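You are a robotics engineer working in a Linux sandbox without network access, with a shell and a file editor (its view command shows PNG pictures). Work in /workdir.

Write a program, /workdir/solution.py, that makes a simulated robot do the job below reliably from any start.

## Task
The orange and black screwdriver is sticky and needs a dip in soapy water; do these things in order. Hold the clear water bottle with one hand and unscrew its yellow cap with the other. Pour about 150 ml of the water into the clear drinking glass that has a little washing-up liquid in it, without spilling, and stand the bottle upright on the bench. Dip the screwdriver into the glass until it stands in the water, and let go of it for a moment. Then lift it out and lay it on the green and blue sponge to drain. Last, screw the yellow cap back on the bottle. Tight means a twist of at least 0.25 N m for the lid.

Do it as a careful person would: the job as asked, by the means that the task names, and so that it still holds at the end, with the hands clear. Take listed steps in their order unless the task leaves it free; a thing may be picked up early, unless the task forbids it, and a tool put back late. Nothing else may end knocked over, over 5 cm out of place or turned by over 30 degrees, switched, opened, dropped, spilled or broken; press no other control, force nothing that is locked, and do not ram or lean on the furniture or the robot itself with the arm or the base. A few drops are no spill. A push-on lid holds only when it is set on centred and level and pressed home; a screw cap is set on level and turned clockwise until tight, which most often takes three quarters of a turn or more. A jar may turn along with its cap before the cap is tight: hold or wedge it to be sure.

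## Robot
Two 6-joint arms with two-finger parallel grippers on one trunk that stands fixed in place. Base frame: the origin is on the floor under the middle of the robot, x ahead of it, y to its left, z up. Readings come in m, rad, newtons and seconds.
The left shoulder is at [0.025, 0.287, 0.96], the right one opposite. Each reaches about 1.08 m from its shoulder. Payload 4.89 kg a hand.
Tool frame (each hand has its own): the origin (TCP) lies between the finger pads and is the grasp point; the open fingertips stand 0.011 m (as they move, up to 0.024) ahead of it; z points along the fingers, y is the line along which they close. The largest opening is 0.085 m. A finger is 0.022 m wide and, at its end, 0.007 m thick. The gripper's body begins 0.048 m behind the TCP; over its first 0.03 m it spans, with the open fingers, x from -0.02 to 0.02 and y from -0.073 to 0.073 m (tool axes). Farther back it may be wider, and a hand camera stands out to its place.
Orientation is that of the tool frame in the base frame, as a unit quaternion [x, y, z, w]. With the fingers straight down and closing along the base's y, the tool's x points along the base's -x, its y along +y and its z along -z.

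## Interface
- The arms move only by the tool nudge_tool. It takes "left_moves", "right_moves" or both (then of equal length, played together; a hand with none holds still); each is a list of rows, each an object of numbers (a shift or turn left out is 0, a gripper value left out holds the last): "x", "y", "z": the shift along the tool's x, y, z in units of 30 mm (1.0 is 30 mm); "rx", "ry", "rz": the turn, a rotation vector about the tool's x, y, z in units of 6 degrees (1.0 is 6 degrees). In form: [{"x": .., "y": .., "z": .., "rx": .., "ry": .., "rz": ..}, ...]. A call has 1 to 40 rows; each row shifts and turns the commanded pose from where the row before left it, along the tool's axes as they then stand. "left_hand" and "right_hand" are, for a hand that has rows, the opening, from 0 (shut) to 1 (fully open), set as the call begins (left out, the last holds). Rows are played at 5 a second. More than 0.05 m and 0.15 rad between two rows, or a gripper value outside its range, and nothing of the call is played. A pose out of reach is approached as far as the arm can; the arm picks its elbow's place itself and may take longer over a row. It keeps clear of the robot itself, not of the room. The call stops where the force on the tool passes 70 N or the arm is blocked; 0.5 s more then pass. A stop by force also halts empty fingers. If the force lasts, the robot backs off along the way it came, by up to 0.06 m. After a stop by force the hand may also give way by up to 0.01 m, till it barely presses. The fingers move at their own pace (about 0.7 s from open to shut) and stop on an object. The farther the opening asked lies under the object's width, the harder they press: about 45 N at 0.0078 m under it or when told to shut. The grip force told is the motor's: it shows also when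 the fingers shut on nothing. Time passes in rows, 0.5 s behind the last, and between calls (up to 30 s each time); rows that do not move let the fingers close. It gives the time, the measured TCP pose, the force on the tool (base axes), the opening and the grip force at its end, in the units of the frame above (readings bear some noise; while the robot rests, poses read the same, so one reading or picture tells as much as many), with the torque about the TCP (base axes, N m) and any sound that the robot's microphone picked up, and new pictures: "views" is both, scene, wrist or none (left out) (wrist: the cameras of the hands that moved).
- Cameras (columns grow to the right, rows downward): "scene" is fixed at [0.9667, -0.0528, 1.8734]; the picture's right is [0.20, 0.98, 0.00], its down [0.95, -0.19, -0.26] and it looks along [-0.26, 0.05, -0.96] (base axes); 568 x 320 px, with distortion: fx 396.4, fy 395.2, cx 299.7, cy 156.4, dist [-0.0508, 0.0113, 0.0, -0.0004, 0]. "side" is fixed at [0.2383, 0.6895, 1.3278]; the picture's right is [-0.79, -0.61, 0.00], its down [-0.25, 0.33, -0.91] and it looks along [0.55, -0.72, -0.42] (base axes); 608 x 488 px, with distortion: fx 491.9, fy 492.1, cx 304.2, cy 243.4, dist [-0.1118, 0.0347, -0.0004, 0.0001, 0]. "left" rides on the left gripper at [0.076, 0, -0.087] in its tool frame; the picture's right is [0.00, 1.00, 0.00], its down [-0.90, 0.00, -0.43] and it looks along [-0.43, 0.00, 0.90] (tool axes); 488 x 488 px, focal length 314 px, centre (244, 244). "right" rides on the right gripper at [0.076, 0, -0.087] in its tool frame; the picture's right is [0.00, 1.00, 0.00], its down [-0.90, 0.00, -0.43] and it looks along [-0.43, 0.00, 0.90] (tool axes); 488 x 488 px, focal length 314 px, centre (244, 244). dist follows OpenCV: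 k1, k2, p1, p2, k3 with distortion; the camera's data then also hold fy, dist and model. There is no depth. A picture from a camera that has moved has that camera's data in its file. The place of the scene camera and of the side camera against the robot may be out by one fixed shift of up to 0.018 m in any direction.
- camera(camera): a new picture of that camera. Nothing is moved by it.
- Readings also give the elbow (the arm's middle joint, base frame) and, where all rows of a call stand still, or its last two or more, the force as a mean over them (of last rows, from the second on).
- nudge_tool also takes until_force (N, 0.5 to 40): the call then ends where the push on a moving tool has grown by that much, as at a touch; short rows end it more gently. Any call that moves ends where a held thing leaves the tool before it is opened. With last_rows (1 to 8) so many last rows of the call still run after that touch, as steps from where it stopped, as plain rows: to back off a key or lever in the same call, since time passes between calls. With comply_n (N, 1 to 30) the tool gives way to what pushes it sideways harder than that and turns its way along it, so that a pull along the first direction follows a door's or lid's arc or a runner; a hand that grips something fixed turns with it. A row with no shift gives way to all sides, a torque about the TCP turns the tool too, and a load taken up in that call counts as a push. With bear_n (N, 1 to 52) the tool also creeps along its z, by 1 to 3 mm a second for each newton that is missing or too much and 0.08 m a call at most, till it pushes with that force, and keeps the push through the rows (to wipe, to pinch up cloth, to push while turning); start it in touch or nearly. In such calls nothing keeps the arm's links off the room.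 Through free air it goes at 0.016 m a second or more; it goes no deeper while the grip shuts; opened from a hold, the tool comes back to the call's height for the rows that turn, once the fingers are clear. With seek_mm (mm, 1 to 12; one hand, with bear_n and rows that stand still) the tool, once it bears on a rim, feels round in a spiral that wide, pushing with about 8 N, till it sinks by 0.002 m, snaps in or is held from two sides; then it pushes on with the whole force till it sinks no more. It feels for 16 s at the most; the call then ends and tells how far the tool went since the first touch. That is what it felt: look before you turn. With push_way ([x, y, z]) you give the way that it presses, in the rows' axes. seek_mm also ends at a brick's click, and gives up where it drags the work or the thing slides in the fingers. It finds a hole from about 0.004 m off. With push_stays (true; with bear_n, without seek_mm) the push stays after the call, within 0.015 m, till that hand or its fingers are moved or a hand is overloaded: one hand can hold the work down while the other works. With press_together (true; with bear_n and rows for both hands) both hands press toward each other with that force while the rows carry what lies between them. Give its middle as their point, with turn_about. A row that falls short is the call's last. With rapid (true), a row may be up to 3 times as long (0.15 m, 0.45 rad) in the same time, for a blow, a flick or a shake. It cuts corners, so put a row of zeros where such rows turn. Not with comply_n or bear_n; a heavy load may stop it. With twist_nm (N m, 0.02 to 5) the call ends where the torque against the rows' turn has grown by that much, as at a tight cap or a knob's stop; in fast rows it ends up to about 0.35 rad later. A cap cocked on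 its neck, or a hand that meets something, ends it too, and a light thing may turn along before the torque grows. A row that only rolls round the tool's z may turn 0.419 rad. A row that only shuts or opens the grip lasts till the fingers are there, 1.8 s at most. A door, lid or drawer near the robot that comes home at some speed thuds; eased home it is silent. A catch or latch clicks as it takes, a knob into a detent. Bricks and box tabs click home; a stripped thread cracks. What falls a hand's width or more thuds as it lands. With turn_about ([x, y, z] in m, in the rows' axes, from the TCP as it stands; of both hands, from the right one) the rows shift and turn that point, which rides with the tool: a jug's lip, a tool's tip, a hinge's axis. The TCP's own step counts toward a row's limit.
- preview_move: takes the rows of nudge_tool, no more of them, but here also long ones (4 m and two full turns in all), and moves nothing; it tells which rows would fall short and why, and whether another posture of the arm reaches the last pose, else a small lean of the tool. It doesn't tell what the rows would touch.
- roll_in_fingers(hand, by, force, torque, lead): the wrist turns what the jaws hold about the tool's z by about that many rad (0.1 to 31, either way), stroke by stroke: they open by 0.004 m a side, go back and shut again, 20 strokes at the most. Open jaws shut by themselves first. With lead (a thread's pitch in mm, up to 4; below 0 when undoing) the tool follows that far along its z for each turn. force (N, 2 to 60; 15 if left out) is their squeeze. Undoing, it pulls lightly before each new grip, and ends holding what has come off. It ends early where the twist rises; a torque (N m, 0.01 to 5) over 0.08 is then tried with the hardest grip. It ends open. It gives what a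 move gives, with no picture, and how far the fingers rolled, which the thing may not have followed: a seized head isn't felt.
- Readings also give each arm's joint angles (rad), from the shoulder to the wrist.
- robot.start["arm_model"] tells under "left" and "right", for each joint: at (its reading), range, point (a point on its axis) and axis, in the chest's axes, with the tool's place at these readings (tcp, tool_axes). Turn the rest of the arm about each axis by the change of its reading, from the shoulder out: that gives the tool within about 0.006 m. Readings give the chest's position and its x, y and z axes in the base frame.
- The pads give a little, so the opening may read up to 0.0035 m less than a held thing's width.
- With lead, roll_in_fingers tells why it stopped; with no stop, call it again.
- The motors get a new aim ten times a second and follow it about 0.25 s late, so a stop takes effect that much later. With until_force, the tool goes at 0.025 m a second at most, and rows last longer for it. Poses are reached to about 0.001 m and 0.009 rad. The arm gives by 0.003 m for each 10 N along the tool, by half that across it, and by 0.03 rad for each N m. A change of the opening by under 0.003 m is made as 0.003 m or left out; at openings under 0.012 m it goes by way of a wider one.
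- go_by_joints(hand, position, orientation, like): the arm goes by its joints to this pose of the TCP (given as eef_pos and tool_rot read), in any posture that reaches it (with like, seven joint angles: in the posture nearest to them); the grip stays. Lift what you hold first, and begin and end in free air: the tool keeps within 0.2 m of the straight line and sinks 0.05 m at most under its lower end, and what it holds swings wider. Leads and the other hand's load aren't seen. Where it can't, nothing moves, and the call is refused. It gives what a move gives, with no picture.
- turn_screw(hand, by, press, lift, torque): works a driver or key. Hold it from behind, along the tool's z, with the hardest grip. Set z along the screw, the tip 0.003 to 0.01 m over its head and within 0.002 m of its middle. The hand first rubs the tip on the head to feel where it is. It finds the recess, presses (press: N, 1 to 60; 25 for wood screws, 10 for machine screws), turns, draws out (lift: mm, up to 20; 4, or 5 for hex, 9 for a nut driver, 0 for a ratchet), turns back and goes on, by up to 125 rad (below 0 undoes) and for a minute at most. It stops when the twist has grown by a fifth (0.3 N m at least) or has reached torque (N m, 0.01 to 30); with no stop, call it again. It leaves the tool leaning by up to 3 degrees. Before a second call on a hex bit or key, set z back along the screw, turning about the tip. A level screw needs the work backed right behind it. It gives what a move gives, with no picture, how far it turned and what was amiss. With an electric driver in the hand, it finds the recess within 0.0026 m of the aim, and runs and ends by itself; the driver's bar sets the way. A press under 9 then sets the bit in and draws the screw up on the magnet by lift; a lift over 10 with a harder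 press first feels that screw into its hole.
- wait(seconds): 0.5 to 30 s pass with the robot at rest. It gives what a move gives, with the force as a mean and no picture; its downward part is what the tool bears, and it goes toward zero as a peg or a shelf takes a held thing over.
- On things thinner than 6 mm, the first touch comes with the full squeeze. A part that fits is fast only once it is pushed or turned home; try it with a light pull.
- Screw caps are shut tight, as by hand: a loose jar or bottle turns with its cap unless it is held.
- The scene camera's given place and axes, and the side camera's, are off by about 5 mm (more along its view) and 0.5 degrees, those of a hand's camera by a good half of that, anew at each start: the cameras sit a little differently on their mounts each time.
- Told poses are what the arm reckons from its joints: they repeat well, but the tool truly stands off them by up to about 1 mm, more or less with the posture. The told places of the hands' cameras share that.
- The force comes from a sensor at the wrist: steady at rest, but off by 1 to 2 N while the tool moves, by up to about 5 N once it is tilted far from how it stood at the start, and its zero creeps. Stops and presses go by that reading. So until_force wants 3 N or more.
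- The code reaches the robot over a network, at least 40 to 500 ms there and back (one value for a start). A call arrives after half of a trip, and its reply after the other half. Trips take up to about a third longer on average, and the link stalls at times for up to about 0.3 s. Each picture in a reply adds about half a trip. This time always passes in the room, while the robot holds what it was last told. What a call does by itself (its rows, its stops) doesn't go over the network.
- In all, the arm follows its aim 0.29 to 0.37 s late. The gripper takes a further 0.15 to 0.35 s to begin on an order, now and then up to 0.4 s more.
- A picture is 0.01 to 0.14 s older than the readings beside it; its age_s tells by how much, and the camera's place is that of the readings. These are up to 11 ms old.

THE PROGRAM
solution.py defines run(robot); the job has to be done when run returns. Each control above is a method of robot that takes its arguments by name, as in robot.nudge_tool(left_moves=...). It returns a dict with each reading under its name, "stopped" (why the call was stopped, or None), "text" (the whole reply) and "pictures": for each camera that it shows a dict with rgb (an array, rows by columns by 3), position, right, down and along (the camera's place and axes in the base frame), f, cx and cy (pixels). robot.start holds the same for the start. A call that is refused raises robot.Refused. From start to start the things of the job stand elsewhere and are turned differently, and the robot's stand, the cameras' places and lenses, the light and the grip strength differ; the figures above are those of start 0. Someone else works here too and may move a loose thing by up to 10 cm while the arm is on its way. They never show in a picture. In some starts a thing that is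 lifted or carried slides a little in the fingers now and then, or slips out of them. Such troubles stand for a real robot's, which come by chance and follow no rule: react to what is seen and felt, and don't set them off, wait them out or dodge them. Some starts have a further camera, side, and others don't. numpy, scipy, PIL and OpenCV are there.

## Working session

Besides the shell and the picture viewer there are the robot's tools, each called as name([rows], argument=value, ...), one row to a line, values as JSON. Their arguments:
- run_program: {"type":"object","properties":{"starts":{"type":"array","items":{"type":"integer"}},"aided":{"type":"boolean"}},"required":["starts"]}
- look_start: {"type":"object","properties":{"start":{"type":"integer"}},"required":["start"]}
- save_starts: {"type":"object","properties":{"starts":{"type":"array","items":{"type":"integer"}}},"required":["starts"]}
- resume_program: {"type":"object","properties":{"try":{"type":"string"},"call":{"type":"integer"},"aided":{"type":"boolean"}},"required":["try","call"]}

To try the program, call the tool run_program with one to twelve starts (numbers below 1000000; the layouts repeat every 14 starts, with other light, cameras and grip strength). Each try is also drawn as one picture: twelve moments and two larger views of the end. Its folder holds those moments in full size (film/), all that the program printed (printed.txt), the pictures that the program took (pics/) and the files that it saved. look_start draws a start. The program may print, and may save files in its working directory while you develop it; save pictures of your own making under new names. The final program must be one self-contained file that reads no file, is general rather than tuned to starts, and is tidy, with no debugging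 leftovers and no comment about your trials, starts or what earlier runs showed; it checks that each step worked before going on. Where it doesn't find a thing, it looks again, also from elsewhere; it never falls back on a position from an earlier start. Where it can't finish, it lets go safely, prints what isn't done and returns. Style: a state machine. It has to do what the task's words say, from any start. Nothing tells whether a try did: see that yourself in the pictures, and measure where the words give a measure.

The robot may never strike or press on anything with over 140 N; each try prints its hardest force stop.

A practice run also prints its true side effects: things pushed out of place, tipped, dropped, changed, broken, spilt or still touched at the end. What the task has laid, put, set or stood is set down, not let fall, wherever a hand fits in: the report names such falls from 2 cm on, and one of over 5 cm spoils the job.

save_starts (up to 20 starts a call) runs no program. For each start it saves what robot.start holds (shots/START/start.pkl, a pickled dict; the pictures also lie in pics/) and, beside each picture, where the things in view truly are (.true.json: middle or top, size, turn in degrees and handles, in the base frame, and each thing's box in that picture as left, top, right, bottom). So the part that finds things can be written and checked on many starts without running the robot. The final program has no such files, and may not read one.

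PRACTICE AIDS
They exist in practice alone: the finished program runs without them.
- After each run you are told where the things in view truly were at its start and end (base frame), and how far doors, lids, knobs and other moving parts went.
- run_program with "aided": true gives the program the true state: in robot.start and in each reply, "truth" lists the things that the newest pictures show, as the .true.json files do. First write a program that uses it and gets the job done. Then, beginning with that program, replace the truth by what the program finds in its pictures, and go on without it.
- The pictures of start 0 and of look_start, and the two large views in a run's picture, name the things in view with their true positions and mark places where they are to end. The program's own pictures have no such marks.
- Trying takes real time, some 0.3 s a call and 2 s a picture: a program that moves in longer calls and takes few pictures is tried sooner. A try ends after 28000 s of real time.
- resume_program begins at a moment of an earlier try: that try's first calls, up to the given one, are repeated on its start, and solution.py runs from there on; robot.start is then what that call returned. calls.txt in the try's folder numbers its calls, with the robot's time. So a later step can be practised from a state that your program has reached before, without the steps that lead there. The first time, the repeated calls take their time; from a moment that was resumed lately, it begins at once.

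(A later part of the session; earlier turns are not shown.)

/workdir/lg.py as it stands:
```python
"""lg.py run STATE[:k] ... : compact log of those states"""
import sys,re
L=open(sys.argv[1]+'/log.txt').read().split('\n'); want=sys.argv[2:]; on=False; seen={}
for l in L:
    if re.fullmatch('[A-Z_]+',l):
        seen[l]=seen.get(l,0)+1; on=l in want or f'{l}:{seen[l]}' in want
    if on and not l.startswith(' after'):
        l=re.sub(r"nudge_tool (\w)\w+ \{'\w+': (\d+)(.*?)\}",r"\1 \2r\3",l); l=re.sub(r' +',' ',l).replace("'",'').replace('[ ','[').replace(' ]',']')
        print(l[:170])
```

run_program(starts=[2,9,10,12], aided=true)

```text
start 2: the program ran to its end; ended at 463 s after 217 calls; force stops 0; side effects: none; picture: runs/011_start2/film.png
truly, at the start (base frame, m): water bottle middle [0.765, 0.049, 0.856], turned -13.0 degrees; drinking glass middle [0.661, -0.035, 0.805], turned 100.0 degrees; repair bench top top [0.96, -0.02, 0.75], turned 0.0 degrees; cross screwdriver middle [0.779, -0.346, 0.765], turned -5.0 degrees; sponge middle [0.675, 0.251, 0.766]; lid middle [0.765, 0.049, 0.96], turned -13.0 degrees
truly, at the end (base frame, m): water bottle middle [0.72, 0.079, 0.856], turned -17.0 degrees; drinking glass middle [0.661, -0.035, 0.805], turned 100.0 degrees; repair bench top top [0.96, -0.02, 0.75], turned 0.0 degrees; cross screwdriver middle [0.752, -0.196, 0.766], turned 1.0 degrees; sponge middle [0.675, 0.251, 0.766]
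truly, parts that move: tape stop key slides from 0 (shut) to 4 (open) mm: -0 at the start, -0 to -0 on the way, -0 at the end; pedal footswitch slides from 0 (shut) to 3 (open) mm: -0 at the start, -0 to -0 on the way, -0 at the end; echo time knob turns from 0 (shut) to 270 (open) degrees: 0 at the start, 0 to 0 on the way, 0 at the end; tape rewind key slides from 0 (shut) to 4 (open) mm: -0 at the start, -0 to -0 on the way, -0 at the end; tape volume knob turns from 0 (shut) to 270 (open) degrees: 0 at the start, 0 to 0 on the way, 0 at the end; tape play key slides from 0 (shut) to 4 (open) mm: -0 at the start, -0 to -0 on the way, -0 at the end
SURVEY
HOLD_BOTTLE
UNSCREW
PUT_CAP_DOWN
POUR
STAND_BOTTLE
TAKE_DRIVER
DIP
TAKE_DRIVER
DRAIN
  setback: the sponge is not to be seen where it was
SEARCH
DRAIN
  setback: the sponge is not to be seen where it was
SEARCH
DRAIN
  setback: the sponge is not to be seen where it was
SEARCH
DRAIN
  setback: the sponge is not to be seen where it was
SEARCH
DRAIN
  setback: the sponge is not to be seen where it was
SEARCH
Not done: laying the screwdriver on the sponge; screwing the cap on; clearing the hands.

start 9: the program ran to its end; ended at 163 s after 59 calls; force stops 0; side effects: none; picture: runs/011_start9/film.png
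truly, at the start (base frame, m): water bottle middle [0.779, 0.077, 0.856], turned -174.0 degrees; drinking glass middle [0.79, -0.205, 0.805], turned -164.0 degrees; repair bench top top [0.96, -0.07, 0.75], turned 0.0 degrees; cross screwdriver middle [0.68, -0.339, 0.765], turned -9.0 degrees; sponge middle [0.79, 0.298, 0.766]; lid middle [0.779, 0.077, 0.96], turned -174.0 degrees
truly, at the end (base frame, m): water bottle middle [0.721, 0.038, 0.856], turned -175.0 degrees; drinking glass middle [0.79, -0.205, 0.805], turned -164.0 degrees; repair bench top top [0.96, -0.07, 0.75], turned 0.0 degrees; cross screwdriver middle [0.68, -0.339, 0.765], turned -9.0 degrees; sponge middle [0.79, 0.298, 0.766]
truly, parts that move: tape rewind key slides from 0 (shut) to 4 (open) mm: -0 at the start, -0 to -0 on the way, -0 at the end; tape play key slides from 0 (shut) to 4 (open) mm: -0 at the start, -0 to -0 on the way, -0 at the end; tape stop key slides from 0 (shut) to 4 (open) mm: -0 at the start, -0 to -0 on the way, -0 at the end; tape volume knob turns from 0 (shut) to 270 (open) degrees: 0 at the start, 0 to 0 on the way, 0 at the end; pedal footswitch slides from 0 (shut) to 3 (open) mm: -0 at the start, -0 to -0 on the way, -0 at the end
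SURVEY
HOLD_BOTTLE
UNSCREW
PUT_CAP_DOWN
POUR
  setback: there is no room for the left hand
POUR
  setback: there is no room for the left hand
POUR
  setback: there is no room for the left hand
POUR
  setback: there is no room for the left hand
POUR
  setback: there is no room for the left hand
Not done: pouring the water; standing the bottle down; dipping the screwdriver; laying the screwdriver on the sponge; screwing the cap on; clearing the hands.

start 10: the program ran to its end; ended at 538 s after 226 calls; force stops 0; side effects: none; picture: runs/011_start10/film.png
truly, at the start (base frame, m): water bottle middle [0.631, 0.225, 0.856], turned -68.0 degrees; drinking glass middle [0.69, -0.219, 0.805], turned -48.0 degrees; repair bench top top [0.96, -0.02, 0.75], turned 0.0 degrees; cross screwdriver middle [0.778, -0.372, 0.765], turned -33.0 degrees; sponge middle [0.727, 0.061, 0.766]; lid middle [0.631, 0.225, 0.96], turned -68.0 degrees
truly, at the end (base frame, m): water bottle middle [0.766, -0.112, 0.856], turned -105.0 degrees; drinking glass middle [0.69, -0.219, 0.805], turned -48.0 degrees; repair bench top top [0.96, -0.02, 0.75], turned 0.0 degrees; cross screwdriver middle [0.663, 0.219, 0.765], turned 45.0 degrees; sponge middle [0.727, 0.061, 0.766]
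truly, parts that move: tape stop key slides from 0 (shut) to 4 (open) mm: -0 at the start, -0 to -0 on the way, -0 at the end; tape rewind key slides from 0 (shut) to 4 (open) mm: -0 at the start, -0 to -0 on the way, -0 at the end; tape volume knob turns from 0 (shut) to 270 (open) degrees: 0 at the start, 0 to 0 on the way, 0 at the end; tape play key slides from 0 (shut) to 4 (open) mm: -0 at the start, -0 to -0 on the way, -0 at the end; pedal footswitch slides from 0 (shut) to 3 (open) mm: -0 at the start, -0 to -0 on the way, -0 at the end; echo time knob turns from 0 (shut) to 270 (open) degrees: 0 at the start, 0 to 0 on the way, 0 at the end
SURVEY
HOLD_BOTTLE
UNSCREW
PUT_CAP_DOWN
POUR
STAND_BOTTLE
TAKE_DRIVER
DIP
TAKE_DRIVER
DRAIN
  setback: the sponge is not to be seen where it was
SEARCH
DRAIN
  setback: the sponge is not to be seen where it was
SEARCH
DRAIN
  setback: the sponge is not to be seen where it was
SEARCH
DRAIN
  setback: the sponge is not to be seen where it was
SEARCH
DRAIN
  setback: the sponge is not to be seen where it was
SEARCH
Not done: laying the screwdriver on the sponge; screwing the cap on; clearing the hands.

start 12: the program ran to its end; ended at 581 s after 205 calls; force stops 0; side effects: none; picture: runs/011_start12/film.png
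truly, at the start (base frame, m): water bottle middle [0.68, 0.235, 0.856], turned 38.0 degrees; drinking glass middle [0.783, 0.078, 0.805], turned -62.0 degrees; repair bench top top [1.01, -0.02, 0.75], turned 0.0 degrees; cross screwdriver middle [0.722, -0.472, 0.765], turned -56.0 degrees; sponge middle [0.732, 0.393, 0.766]; lid middle [0.68, 0.235, 0.96], turned 38.0 degrees
truly, at the end (base frame, m): water bottle middle [0.668, -0.137, 0.856], turned 2.0 degrees; drinking glass middle [0.783, 0.078, 0.805], turned -62.0 degrees; repair bench top top [1.01, -0.02, 0.75], turned 0.0 degrees; cross screwdriver middle [0.759, 0.413, 0.795], turned 60.0 degrees; sponge middle [0.732, 0.393, 0.766]; lid middle [0.668, -0.137, 0.96], turned -46.0 degrees
truly, parts that move: tape stop key slides from 0 (shut) to 4 (open) mm: -0 at the start, -0 to -0 on the way, -0 at the end; tape rewind key slides from 0 (shut) to 4 (open) mm: -0 at the start, -0 to -0 on the way, -0 at the end; tape play key slides from 0 (shut) to 4 (open) mm: -0 at the start, -0 to -0 on the way, -0 at the end; tape volume knob turns from 0 (shut) to 270 (open) degrees: 0 at the start, 0 to 0 on the way, 0 at the end; pedal footswitch slides from 0 (shut) to 3 (open) mm: -0 at the start, -0 to -0 on the way, -0 at the end; echo time knob turns from 0 (shut) to 270 (open) degrees: 0 at the start, 0 to 0 on the way, 0 at the end; echo mix knob turns from 0 (shut) to 270 (open) degrees: 0 at the start, 0 to 0 on the way, 0 at the end; tape record key slides from 0 (shut) to 4 (open) mm: -0 at the start, -0 to -0 on the way, -0 at the end
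SURVEY
HOLD_BOTTLE
UNSCREW
PUT_CAP_DOWN
POUR
STAND_BOTTLE
TAKE_DRIVER
DIP
TAKE_DRIVER
DRAIN
TAKE_CAP
HOLD_BOTTLE
SCREW_ON
CLEAR_HANDS
Done, with about 149 ml poured.
```

```bash
cd /workdir && python3 lg.py runs/011_start12 HOLD_BOTTLE UNSCREW TAKE_CAP SCREW_ON CLEAR_HANDS | grep -v "^ view\|locate"; grep -h "level\|inspect" runs/011_start12/log.txt | cut -c1-150; grep -A2 roll_in runs/011_start12/log.txt | cut -c1-420
```

```text
HOLD_BOTTLE
 #15 t=27.5 l 1r, left_hand: 1.0 [0.5195 0.4395 1.1702] F [0.1 -0.3 -0.2] w 0.0853 
 #16 t=31.7 go_by_joints left {} [0.6199 0.4402 1.1695] F [-1.2 -2.5 0.5] w 0.0853 
 #17 t=34.7 l 10r [0.556 0.277 0.9963] F [-0.2 -1.5 -0.1] w 0.0853 
 spot bottle [0.6807 0.2374 0.75] moved [2.2 4. 0.] err [0.7 2.4 0.5] tilt 0
 #19 t=39.8 l 8r, until_force: 10 [0.6296 0.2561 0.9451] F [-0.2 -1.5 0.2] w 0.0853 
 spot bottle [0.6798 0.2376 0.75] moved [-1. 0.2 0.] err [-0.2 2.6 0.5] tilt 0
 #21 t=45.7 l 10r, until_force: 10 [0.6798 0.238 0.8451] F [0. -1.9 -0.4] w 0.0853 
 #22 t=47.9 l 1r, left_hand: 0.0 [0.6795 0.2382 0.8454] F [-0.8 -1.8 3.4] w 0.06 
 #23 t=50.1 l 5r [0.6794 0.2377 0.8704] F [-0.1 -1.9 -3.9] w 0.06 
 #24 t=55.0 l 19r [0.6867 0.0005 0.8701] F [-0.2 -1.8 -3.8] w 0.06 
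 #25 t=56.1 l 1r, until_force: 6.0 [0.6868 0.0006 0.8662] F [0.5 -1.8 -3.6] w 0.06 
 #26 t=59.6 l 23r, until_force: 5.0 [0.6871 0.0004 0.8454] F [0.1 -2.1 -3.] w 0.06 stopped in row 13 (left hand): the force on the tool changed by as much as was asked; t
 #27 t=61.1 l 1r, left_hand: 0.8823529411764705 [0.6871 0.0005 0.8455] F [0.1 -2.1 -0.1] w 0.0756 
 #28 t=63.5 l 1r, left_hand: 0.0 [0.6868 0.0005 0.8455] F [-0.1 -1.8 0.3] w 0.06 
UNSCREW
 #29 t=65.3 r 1r, right_hand: 0.7058823529411764 [0.5214 -0.4413 1.1707] F [-0.2 -0.4 0.2] w 0.06 
 #30 t=69.7 r 17r [0.6869 0.001 1.0368] F [-0.1 0. -0.2] w 0.0604 
 spot bottle [0.6885 -0.0035 0.75] moved [0.9 -3.9 0.] err [0.5 -1.5 -0.5] tilt 0
 #32 t=76.1 r 25r [0.6888 -0.0039 1.0378] F [0.1 0.3 0.2] w 0.0604 
 spot bottle [0.6871 -0.0018 0.75] moved [-1.4 1.7 0.] err [-0.9 0.2 0.5] tilt 0
 #34 t=78.9 r 7r [0.6881 -0.0032 0.9781] F [0.1 -0.5 -0.3] w 0.06 
 #35 t=114.1 roll_in_fingers right {by: -14, force: 40, torque: 1.5, lead: -3} [0.6881 -0.0023 0.9876] F [-0.3 -0.1 -0.4] w 0.0312 it has come off its thread and is still
 {fingers rolled: -6.981, strokes: 3} [0.03, -0.03, -0.02] [0.04, -0.06, 0.13] [0.5, -1.2, -0.3]
 #36 t=116.8 r 9r [0.6874 -0.0024 1.0477] F [0.2 0.2 -0.1] w 0.0312 
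TAKE_CAP
 #172 t=451.2 r 1r, right_hand: 0.7058823529411764 [0.6187 -0.439 1.1719] F [-1.4 -1.3 -1.3] w 0.0604 
 #173 t=455.4 go_by_joints right {} [0.5196 -0.4401 1.1695] F [-0.2 -0.4 0.1] w 0.0604 
 #174 t=459.6 r 16r [0.8464 -0.2013 0.8934] F [0.4 -0.2 -0.7] w 0.0604 
 spot cap [0.8471 -0.2001 0.75] moved [1.2 -0.1 0.] err [0.1 -0.1 0.5] tilt 0
 #176 t=464.3 r 7r, until_force: 10 [0.8471 -0.2008 0.8103] F [0.2 0.3 0.7] w 0.0604 
 spot cap [0.8476 -0.1998 0.75] moved [0.4 0.3 0.] err [0.6 0.2 0.5] tilt 0
 #178 t=467.1 r 3r, until_force: 10 [0.8476 -0.1998 0.7743] F [0.2 -0.2 0.2] w 0.0604 
 #179 t=468.9 r 1r, right_hand: 0.0 [0.8476 -0.1997 0.7745] F [0.2 -0.3 0.5] w 0.0312 
 #180 t=471.2 r 7r [0.8476 -0.2 0.8441] F [-0.1 0.1 -0.1] w 0.0312 
HOLD_BOTTLE
 #181 t=478.0 r 29r [0.5199 -0.4402 1.1687] F [0.6 0.1 -1.] w 0.0312 
 #183 t=480.2 l 1r, left_hand: 1.0 [0.5214 0.4408 1.1716] F [0. 0.2 -0.6] w 0.0853 
 #184 t=484.4 go_by_joints left {} [0.6201 0.4398 1.17] F [-0.7 -2. 0.5] w 0.0853 
 #185 t=488.8 l 17r [0.5854 -0.0337 0.9954] F [1.3 0.5 -1.4] w 0.0853 
 spot bottle [0.6696 -0.1345 0.75] moved [0.6 -0.9 0.] err [2.6 2.5 0.5] tilt 0
 #187 t=493.8 l 8r, until_force: 10 [0.6346 -0.0925 0.9447] F [1.4 -0.1 -1.6] w 0.0853 
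 spot bottle [0.6686 -0.1335 0.75] moved [-1. 1. 0.] err [1.6 3.5 0.5] tilt 0
 #189 t=499.7 l 10r, until_force: 10 [0.669 -0.1327 0.845] F [1.4 0.1 -1.6] w 0.0853 
 #190 t=502.1 l 1r, left_hand: 0.0 [0.6689 -0.1327 0.8449] F [1.2 0.2 -1.5] w 0.06 
SCREW_ON
 #191 t=507.3 r 21r [0.6705 -0.1342 1.0382] F [-0.3 -0.3 -0.6] w 0.0312 
 spot bottle [0.6696 -0.1384 0.75] moved [0.1 -5.7 0.] err [0.6 -1.4 -0.5] tilt 0
 #193 t=513.8 r 25r [0.6694 -0.1384 1.0373] F [0.1 0. -0.2] w 0.0312 
 spot bottle [0.6683 -0.1371 0.75] moved [-1.3 1.2 0.] err [-0.7 -0.1 -0.5] tilt 0
 inspect cap True moved [-0.8 0.9 -2.] deg 4.7 before err [-0.6 -0.3 -0.7] tilt 0 after err [-1. 0.1 -2.7] tilt 0
 #196 t=517.0 r 7r, until_force: 5.0 [0.6701 -0.1389 1.0026] F [-0.1 -0.2 -0.1] w 0.0312 
 #197 t=519.9 r 23r, until_force: 4.0 [0.67 -0.1388 0.9875] F [0.2 0. 1.] w 0.0312 stopped in row 10 (right hand): the force on the tool changed by as much as was asked; 
 #198 t=563.8 roll_in_fingers right {by: 14, force: 40, torque: 0.45, lead: 3} [0.669 -0.1377 0.9848] F [-0.2 -0.3 -0.4] w 0.0472 the twist at the wrist rose to the torqu
 {fingers rolled: 9.198, strokes: 5} [0.04, 0.0, -0.03] [-0.15, -0.09, -0.33] [1.4, 0.1, -1.3]
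 #199 t=565.4 r 1r, right_hand: 0.7058823529411764 [0.669 -0.1377 0.9848] F [-0.4 -0.4 -0.4] w 0.0604 
 #200 t=567.7 r 7r [0.6688 -0.1377 1.0449] F [0.3 0.1 -0.2] w 0.0604 
CLEAR_HANDS
 #201 t=571.3 r 13r [0.5215 -0.4395 1.1717] F [0.1 0.1 0.2] w 0.0604 
 #202 t=572.8 l 1r, left_hand: 1.0 [0.6689 -0.1326 0.8448] F [1.4 0.4 -1.5] w 0.0853 
 #203 t=576.3 l 13r [0.5855 -0.0335 0.9941] F [1.7 0. -1.2] w 0.0853 
 spot bottle [0.67 -0.1329 0.75] moved [1.2 4.8 0.] err [2. 4.1 0.5] tilt 0
 #205 t=581.1 l 17r [0.6203 0.4402 1.1707] F [-1.1 -2. 0.] w 0.0853 
Done, with about 149 ml poured.

   inspect bottle True moved [ 2.2 -2.8  1.2] deg 0.8 before err [-1.9  0.5 -1.2] tilt 37 after err [-0.9 -1.6  0.3] tilt 37
   level 0.0180 ml 0 tilt 37.0
   inspect bottle True moved [ 7.3 -6.6 -1.1] deg 3.8 before err [-0.7 -1.9 -1.7] tilt 62 after err [ 0.6 -5.6 -0.9] tilt 62
   level 0.0180 ml 0 tilt 60.8
   inspect bottle True moved [11.  -7.3 -3.2] deg 4.5 before err [ 0.6 -6.2 -1.8] tilt 69 after err [  4.4 -10.1  -2.5] tilt 69
   level 0.0180 ml 0 tilt 65.9
   inspect bottle True moved [ 6.5 -3.6 -2.2] deg 2.8 before err [ 5.5 -9.6 -4. ] tilt 73 after err [  7.5 -11.3  -4.6] tilt 73
   level 0.0240 ml 16 tilt 69.1
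   inspect bottle True moved [-1.4  1.   0.4] deg 0.0 before err [  8.1 -10.1  -5. ] tilt 76 after err [ 6.8 -9.1 -4.6] tilt 76
   level 0.0430 ml 70 tilt 72.1
   inspect bottle True moved [-1.3 -0.3  0.6] deg 0.1 before err [ 6.8 -9.5 -4.9] tilt 78 after err [ 5.6 -9.8 -4.4] tilt 78
   level 0.0550 ml 106 tilt 73.5
   inspect bottle True moved [ 1.7 -1.5 -0.5] deg 0.8 before err [ 5.7 -9.6 -4.3] tilt 78 after err [  6.1 -10.6  -4.4] tilt 78
   level 0.0600 ml 121 tilt 73.8
   inspect bottle True moved [-6.6  3.8  2.2] deg 2.4 before err [  5.6 -10.2  -4.1] tilt 79 after err [ 3.  -7.7 -3.4] tilt 79
   level 0.0670 ml 143 tilt 75.7
   inspect bottle True moved [-30.2  10.6  11.3] deg 10.2 before err [ 3.2 -8.  -3.4] tilt 78 after err [-10.   -2.1   1.3] tilt 78
   level 0.0670 ml 143 tilt 78.0
   inspect bottle True moved [ 19.  -15.9  -5.6] deg 8.0 before err [-10.3  -0.1   1.1] tilt 75 after err [ -4.  -10.1   0.1] tilt 75
   level 0.0665 ml 141 tilt 72.3
   inspect bottle True moved [10.5 -2.7 -4. ] deg 3.5 before err [ -2.6 -10.9  -0.9] tilt 78 after err [  2.2 -11.3  -2.9] tilt 78
   level 0.0665 ml 141 tilt 74.4
   inspect bottle True moved [ 2.8 -0.2 -1.1] deg 0.9 before err [  2.9 -11.   -2.7] tilt 80 after err [  4.2 -10.6  -3.3] tilt 80
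   level 0.0690 ml 149 tilt 75.9
   inspect driver True moved [-1.5  0.  -0.2] deg 1.3 before err [ 3.2 -1.6  2. ] tilt 88 after err [ 4.1 -1.5  1.9] tilt 88
   inspect driver True moved [0.7 1.2 2.1] deg 0.3 before err [-0.4 -3.9 -3.5] tilt 32 after err [ 0.3 -2.6 -0.9] tilt 32
   inspect cap True moved [-0.8  0.9 -2. ] deg 4.7 before err [-0.6 -0.3 -0.7] tilt 0 after err [-1.   0.1 -2.7] tilt 0
   #35 t=114.1 roll_in_fingers right {'by': -14, 'force': 40, 'torque': 1.5, 'lead': -3} [ 0.6881 -0.0023  0.9876] F [-0.3 -0.1 -0.4] w 0.0312 it has come off its thread and is still held
       {'fingers rolled': -6.981, 'strokes': 3} [0.03, -0.03, -0.02] [0.04, -0.06, 0.13] [0.5, -1.2, -0.3]
   #36 t=116.8 nudge_tool right {'right_moves': 9} [ 0.6874 -0.0024  1.0477] F [ 0.2  0.2 -0.1] w 0.0312 
--
   #198 t=563.8 roll_in_fingers right {'by': 14, 'force': 40, 'torque': 0.45, 'lead': 3} [ 0.669  -0.1377  0.9848] F [-0.2 -0.3 -0.4] w 0.0472 the twist at the wrist rose to the torque asked for
       {'fingers rolled': 9.198, 'strokes': 5} [0.04, 0.0, -0.03] [-0.15, -0.09, -0.33] [1.4, 0.1, -1.3]
   #199 t=565.4 nudge_tool right {'right_moves': 1, 'right_hand': 0.7058823529411764} [ 0.669  -0.1377  0.9848] F [-0.4 -0.4 -0.4] w 0.0604 
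```

View /workdir/runs/011_start12/film.png

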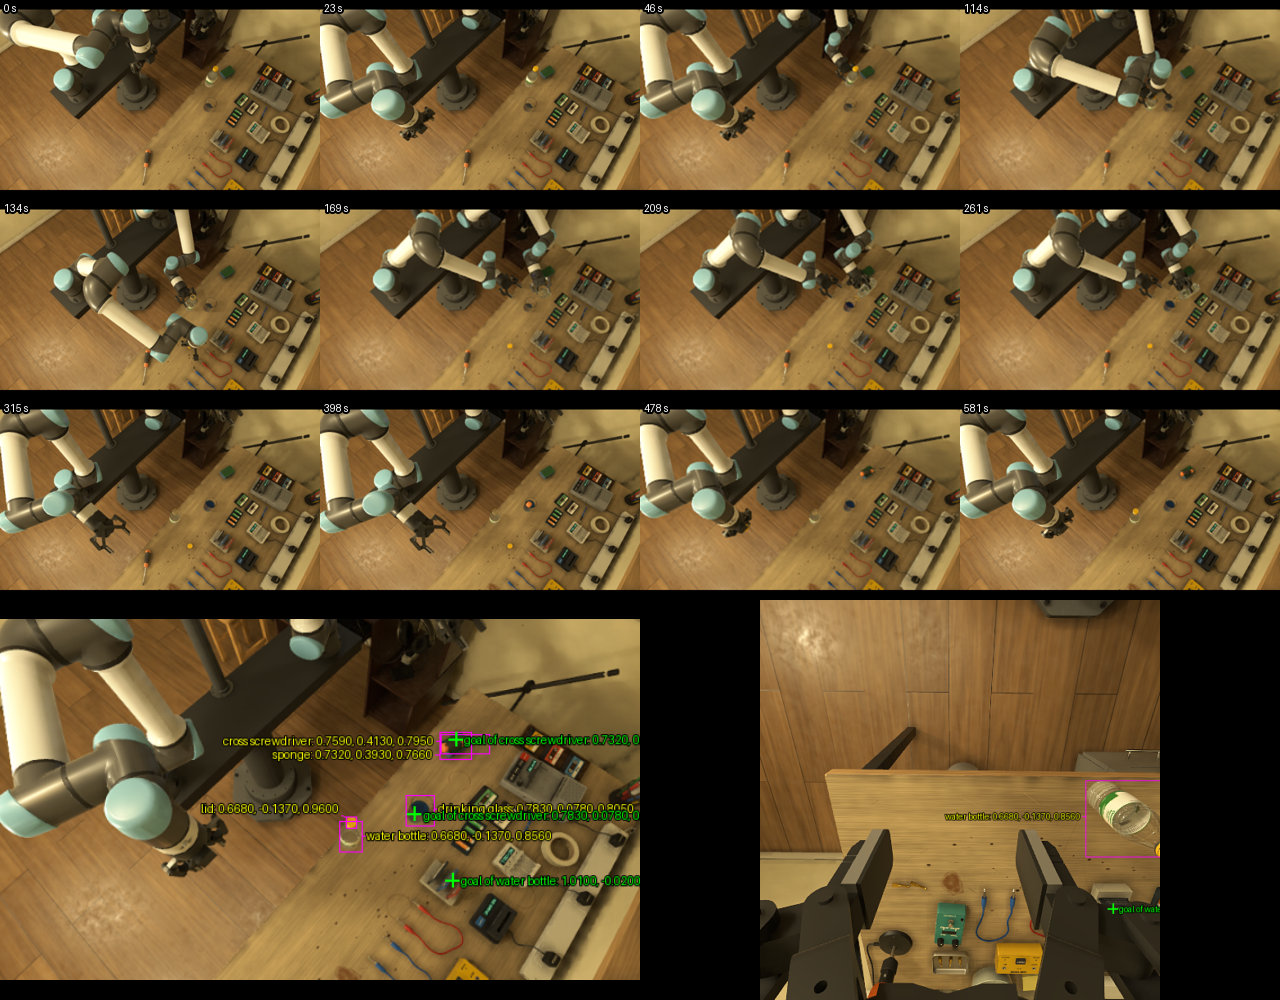

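```bash
cd /workdir && wc -l src/*.py
```

```text
  360 src/1_core.py
  404 src/2_sight.py
  227 src/3_bench.py
  667 src/4_job.py
   94 src/dev.py
 1752 total
```

```bash
cd /workdir && cat src/1_core.py
```

```text
"""Pour water into a glass of soap, dip a screwdriver in it, drain it on a sponge, recap the bottle.

The file has five parts: geometry, the robot, sight, a model of the bench with a planner on it,
and the state machine that does the job. Lengths are in m, angles in rad, volumes in ml.
"""
import itertools
import math
from collections import Counter, namedtuple
from contextlib import contextmanager, suppress
from enum import Enum

import cv2
import numpy as np
from scipy import ndimage
from scipy.spatial.transform import Rotation, Slerp

BENCH = 0.75
UP = np.array([0.0, 0.0, 1.0])
AHEAD = np.array([1.0, 0.0, 0.0])
DEG = math.pi / 180
NO_BALLS = np.array([[0.0, 0.0, -9.0, 0.0]])

# The things are round: each is a table of (distance along its axis, radius there).
BOTTLE = np.array([[0, .026], [.008, .032], [.136, .032], [.19, .013], [.193, .017], [.2, .017],
                   [.203, .014], [.213, .0135]])
RING = np.array([[.197, .0156], [.2015, .0156]])
CAP = np.array([[0, .0158], [.0115, .0157], [.013, .0143]])
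HANDLE = np.array([[0, .007], [.003, .0125], [.008, .0157], [.018, .0162], [.05, .0153], [.07, .0139],
                   [.081, .0125], [.095, .0127], [.101, .011], [.104, .007]])
DRIVER = np.vstack([HANDLE, [[.106, .003], [.204, .003]]])
GLASS_INSIDE = np.array([[.011, .029], [.11, .0335]])
MOUTH, LIP_RADIUS, CAP_SEAT, CAP_HEIGHT = 0.213, 0.012, 0.203, 0.013
DRIVER_LENGTH, HANDLE_RADIUS, DRIVER_BALANCE, LYING_SLOPE = 0.204, 0.016, 0.058, 0.045
HANDLE_BANDS = (0.019, 0.0805)  # the handle is black between these, orange outside
GLASS_RIM, GLASS_RADIUS, GLASS_FLOOR, SOAP_LEVEL = 0.11, 0.035, 0.011, 0.018
SPONGE_SIZE = (0.09, 0.06, 0.032)
GLASS = np.array([[0, GLASS_RADIUS - 0.003], [GLASS_RIM, GLASS_RADIUS + 0.001]])
PROFILES = {"bottle": BOTTLE, "cap": CAP, "driver": DRIVER, "glass": GLASS}

WANTED, TIGHTENING_TORQUE = 150.0, 0.45
FIRST_TILT, LAST_TILT = 45 * DEG, 106 * DEG


class Setback(Exception):
    """A step did not work; the state machine decides what to do next."""


# ---------------------------------------------------------------- geometry

def dot(a, b):
    return np.sum(a * b, axis=-1, keepdims=True)


def length(v):
    return np.linalg.norm(v, axis=-1)


def unit(v):
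    return v / np.maximum(length(v), 1e-9)[..., None]


def heading(angle):
    angle = np.asarray(angle, float)
    return np.stack([np.cos(angle), np.sin(angle), np.zeros_like(angle)], axis=-1)


def bearing(v):
    return np.arctan2(v[..., 1], v[..., 0])


def level(v):
    return v * [1.0, 1.0, 0.0]


def on_bench(xy, height=0.0):
    xy = np.asarray(xy, float)[..., :2]
    return np.concatenate([xy, np.full_like(xy[..., :1], BENCH + height)], axis=-1)


def around(count):
    return np.arange(count) * 2 * math.pi / count


def ramp(value, low, high):
    return np.clip((value - low) / (high - low), 0.0, 1.0)


def pose(position, z, x):
    """4x4 poses with their z along z and their x as near to x as can be."""
    position, z, x = np.broadcast_arrays(position, z, x)
    z = unit(z)
    x = unit(x - dot(x, z) * z)
    poses = np.zeros(z.shape[:-1] + (4, 4))
    poses[..., :3, :] = np.stack([x, np.cross(z, x), z, position], axis=-1)
    poses[..., 3, 3] = 1.0
    return poses


def place_of(poses):
    return poses[..., :3, 3]


def moved(poses, shift):
    return pose(place_of(poses) + shift, poses[..., :3, 2], poses[..., :3, 0])


def raised(poses, height):
    return moved(poses, height * UP)


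def backed(poses, distance):
    return moved(poses, -distance * poses[..., :3, 2])


def apply(poses, points):
    return points @ np.swapaxes(poses[..., :3, :3], -1, -2) + poses[..., None, :3, 3]


def course(*poses):
    """Key poses, for one candidate or for many, stacked into paths."""
    return np.stack(np.broadcast_arrays(*poses), axis=-3)


def strides(poses):
    """The shifts and the turns between successive poses."""
    turns = Rotation.from_matrix(poses[:, :3, :3])
    return length(np.diff(place_of(poses), axis=0)), (turns[:-1].inv() * turns[1:]).magnitude()


def resample(poses, step, turn, ease=1):
    """The path in strides no longer than step and turn, speeding up and down over ease strides."""
    shifts, turns = strides(poses)
    marks = np.concatenate([[0], np.cumsum(np.maximum(shifts / step, turns / turn) + 1e-6)])
    for count in itertools.count(1):
        index = np.arange(count)
        weights = np.minimum(1.0, np.minimum(index + 1, count - index) / ease)
        if weights.sum() >= marks[-1]:
            break
    at = np.minimum(np.concatenate([[0], np.cumsum(weights)]) * marks[-1] / weights.sum(), marks[-1])
    axes = Slerp(marks, Rotation.from_matrix(poses[:, :3, :3]))(at).as_matrix()
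    places = np.stack([np.interp(at, marks, column) for column in place_of(poses).T], axis=-1)
    return pose(places, axes[:, :, 2], axes[:, :, 0])


def axis_pose(origin, axis):
    """A pose for a round thing: its z is the thing's axis."""
    return pose(origin, axis, np.where(np.abs(axis[..., 2:]) < 0.9, UP, AHEAD))


def balls_along(profile, spacing=0.018):
    """Spheres (x, y, z, radius) on the z axis that stand in for a round thing."""
    inset = 0.6 * profile[0, 1]
    span = profile[-1, 0] - inset
    along = inset + np.linspace(0, span, max(1, round(span / spacing)))
    return np.column_stack([0 * along, 0 * along, along, np.interp(along, *profile.T) + 0.002])


def carried(poses, balls):
    places = apply(poses, balls[..., :3])
    return np.concatenate([places, np.broadcast_to(balls[..., 3:], places.shape[:-1] + (1,))], axis=-1)


def gaps_between(balls, others):
    """The gap from each of the spheres to the nearest of the others."""
    a, b = balls[..., :3], others[:, :3]
    squares = dot(a, a) - 2 * a @ b.T + dot(b, b).T
    return (np.sqrt(np.maximum(squares, 0)) - others[:, 3]).min(axis=-1) - balls[..., 3]


# ---------------------------------------------------------------- the robot

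UPPER_ARM, FOREARM, WRIST_SIDE, WRIST_LINK, HAND_LENGTH = 0.425, 0.392, 0.134, 0.1, 0.242
FULL_OPENING, FINGERTIP, FINGER_WIDTH = 0.085, 0.023, 0.022
CAMERA_PLACE, CAMERA_TILT = np.array([0.076, 0.0, -0.0875]), math.asin(0.43)
FIRST_PAD = 27  # among an arm's spheres, the finger pads and the held thing come from here on

Load = namedtuple("Load", "name pose width")  # a held thing, its pose in the tool frame


def hand_balls(opening):
    """Spheres that cover the gripper and its camera, in the tool frame; the pads come last."""
    shut, half = 1 - opening / FULL_OPENING, opening / 2
    knuckle = np.array([0, 0.055 - 0.005 * shut, -0.085 + 0.022 * shut, 0.018])
    finger = np.array([0, half + 0.015, -0.045 + 0.018 * shut, 0.016])
    pads = [[0, half + 0.002, z + 0.012 * shut, 0.01] for z in (-0.014, 0.002)]
    body = [[0, 0, -0.135, .042], [0, 0, -0.095, .04], [0.085, 0, -0.1, .027], [0.055, 0, -0.115, .015],
            [-0.043, 0, -0.1, .024]]
    sides = np.array([knuckle, (knuckle + finger) / 2, finger, *pads])
    return np.vstack([body, np.stack([sides, sides * [1, -1, 1, 1]], axis=1).reshape(-1, 4)])


class Arm:
    """Kinematics, shape and latest readings of one arm.

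    Each tool pose has two wrist postures: the plain one suits work from above, the flipped one
    keeps the wrist high when the hand is level.
    """

    def __init__(self, name, start):
        model = start["arm_model"][name]
        self.name = name
        self.side = 1.0 if name == "left" else -1.0
        self.base = np.add(start["chest position"], model["point"][0])
        self.limits = np.delete(np.array(model["range"]), 2, axis=0)
        self.load = None
        self.read(start)

    def read(self, reply):
        axes = Rotation.from_quat(reply[self.name + "_tool_rot"]).as_matrix()
        self.pose = pose(np.array(reply[self.name + "_eef_pos"]), axes[:, 2], axes[:, 0])
        self.joints = np.delete(reply[self.name + "_joint angles"], 2)
        self.flipped = bool(self.joints[4] < 0)
        self.opening = reply[self.name + "_grip_width"]
        self.force = np.array(reply[self.name + "_wrist_force"])

    def holds(self, name):
        return self.load is not None and self.load.name == name

    def home(self, flipped):
        """A pose well above the bench on the arm's own side."""
        place = np.array([0.62 if flipped else 0.52, 0.44 * self.side, 1.17])
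        return pose(place, AHEAD - 0.5 * UP, UP) if flipped else pose(place, -UP, -AHEAD)

    def _plane(self, swing):
        return heading(-self.side * swing), heading(-self.side * (swing + math.pi / 2))

    def solve(self, poses, flipped):
        """Joint angles for the poses, NaN where they are out of reach."""
        x, y, z = (poses[..., :3, i] for i in range(3))
        wrist = place_of(poses) - HAND_LENGTH * z - self.base
        sign = -1.0 if flipped else 1.0
        with np.errstate(invalid="ignore"):
            swing = -self.side * bearing(wrist) - np.arcsin(WRIST_SIDE / length(level(wrist)))
            out, inward = self._plane(swing)
            pitch = np.arctan2(-sign * dot(z, out)[..., 0], -sign * z[..., 2])
            link = np.cos(pitch)[..., None] * out - np.sin(pitch)[..., None] * UP
            end = wrist - WRIST_LINK * link
            far, high = dot(end, out)[..., 0], end[..., 2]
            elbow = np.arccos((far ** 2 + high ** 2 - UPPER_ARM ** 2 - FOREARM ** 2) / (2 * UPPER_ARM * FOREARM))
            shoulder = np.arctan2(far, high) - np.arctan2(FOREARM * np.sin(elbow), UPPER_ARM + FOREARM * np.cos(elbow))
            middle = self.limits[3].mean()
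            bend = (shoulder + elbow - pitch - middle + math.pi) % (2 * math.pi) + middle - math.pi
            yaw = sign * np.arccos(np.clip(dot(z, inward)[..., 0], -1, 1))
            roll = np.arctan2(-self.side * dot(y, link), -dot(x, link))[..., 0]
        return np.stack([swing, shoulder, elbow, bend, yaw, roll], axis=-1)

    def frames(self, joints):
        """The tool's poses, and spheres that cover the links and the wrist."""
        _, shoulder, elbow, bend, yaw, roll = (joints[..., i, None] for i in range(6))
        out, inward = self._plane(joints[..., 0])
        pitch = shoulder + elbow - bend
        knee = self.base + UPPER_ARM * (np.sin(shoulder) * out + np.cos(shoulder) * UP)
        end = knee + FOREARM * (np.sin(shoulder + elbow) * out + np.cos(shoulder + elbow) * UP)
        link = np.cos(pitch) * out - np.sin(pitch) * UP
        z = np.cos(yaw) * inward - np.sin(yaw) * (np.sin(pitch) * out + np.cos(pitch) * UP)
        x = self.side * np.sin(roll) * np.cross(z, link) - np.cos(roll) * link
        corner = end + WRIST_SIDE * inward
        wrist = corner + WRIST_LINK * link
        places = ([self.base + part * (knee - self.base) + WRIST_SIDE * inward for part in (0.4, 0.7, 1.0)]
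                  + [knee + part * (end - knee) for part in (0, 0.2, 0.37, 0.54, 0.7, 0.85, 1.0)]
                  + [end + 0.065 * inward, corner - 0.015 * link, corner + 0.045 * link,
                     wrist - 0.015 * z, wrist + 0.03 * z, wrist + 0.07 * z])
        radii = np.array([.06, .06, .075, .068, .05, .047, .047, .047, .047, .058, .045, .05, .045, .05, .045, .043])
        places = np.stack(places, axis=-2)
        balls = np.concatenate([places, np.broadcast_to(radii[:, None], places.shape[:-1] + (1,))], axis=-1)
        return pose(wrist + HAND_LENGTH * z, z, x), balls

    def balls(self, joints, opening, load):
        """Spheres for links, wrist, hand and held thing, in this order."""
        tool, links = self.frames(joints)
        parts = [links, carried(tool, hand_balls(opening))]
        if load is not None:
            parts.append(carried(tool @ load.pose, balls_along(PROFILES[load.name])))
        return np.concatenate(parts, axis=-2)

    def balls_now(self):
        return self.balls(self.joints, self.opening, self.load)

    def freedom(self, joints):
        """How far the joints are from their ends and from singular postures, scaled like a gap."""
        to_ends = np.minimum(joints - self.limits[:, 0], self.limits[:, 1] - joints).min(axis=-1)
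        return np.minimum.reduce([0.15 * (to_ends - 0.03), 0.1 * (joints[..., 2] - 0.2),
                                  0.1 * (np.abs(np.sin(joints[..., 4])) - 0.15)])


class Dropped(Setback):
    """A held thing has left the fingers."""

    def __init__(self, name):
        super().__init__(f"the {name} slipped out of the fingers")
        self.name = name


class Rig:
    """The robot's controls, in terms of poses."""

    def __init__(self, robot):
        self.robot = robot
        self.left, self.right = self.arms = Arm("left", robot.start), Arm("right", robot.start)

    def other(self, arm):
        return self.left if arm is self.right else self.right

    def call(self, control, **arguments):
        try:
            reply = getattr(self.robot, control)(**arguments)
        except self.robot.Refused as refusal:
            raise Setback(f"{control} was refused: {refusal}") from refusal
        for arm in self.arms:
            arm.read(reply)
        for arm in self.arms:
            if arm.load is not None and arm.opening < 0.6 * arm.load.width:
                name, arm.load = arm.load.name, None
                raise Dropped(name)
        return reply

    def follow(self, arm, poses, step=0.035, turn=0.12, touch=None):
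        """Move through the poses. With touch (N), stop at that push and tell whether it came."""
        path = np.concatenate([arm.pose[None], np.reshape(poses, (-1, 4, 4))])
        path = resample(path, step, turn, ease=1 if touch else 3)[1:]
        options = {"until_force": touch} if touch else {}
        while len(path):
            batch, path = path[:38], path[38:]
            stops = resample(np.stack([arm.pose, batch[0]]), 0.045, 0.14)[:-1]
            steps = np.concatenate([stops, batch])
            steps = np.linalg.inv(steps[:-1]) @ steps[1:]
            numbers = np.hstack([place_of(steps) / 0.03, Rotation.from_matrix(steps[:, :3, :3]).as_rotvec() / (6 * DEG)])
            rows = [dict(zip(("x", "y", "z", "rx", "ry", "rz"), row)) for row in numbers.round(5).tolist()]
            reply = self.call("nudge_tool", **{arm.name + "_moves": rows}, **options)
            if reply["stopped"] and touch:
                return True
            shift, twist = strides(np.stack([arm.pose, batch[-1]]))
            if reply["stopped"] or shift[0] > 0.012 or twist[0] > 0.06:
                raise Setback(f"the {arm.name} hand fell short ({reply['stopped'] or 'out of reach'})")
        return False

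    def fingers(self, arm, opening):
        self.call("nudge_tool", **{arm.name + "_moves": [{"x": 0}], arm.name + "_hand": min(1.0, opening / FULL_OPENING)})

    def release(self, arm, opening):
        arm.load = None
        self.fingers(arm, opening)
        if arm.opening < opening - 0.008:
            self.wait(1.0)

    def wait(self, seconds):
        self.call("wait", seconds=seconds)

    def change_posture(self, arm, flipped):
        goal = arm.home(flipped)
        self.call("go_by_joints", hand=arm.name, position=place_of(goal).tolist(),
                  orientation=Rotation.from_matrix(goal[:3, :3]).as_quat().tolist(),
                  like=np.insert(arm.solve(goal, flipped), 2, 0.0).tolist())
        if arm.flipped != flipped:
            raise Setback(f"the {arm.name} wrist did not change its posture")

    def picture(self, camera):
        return self.robot.camera(camera=camera)["pictures"][camera]
```

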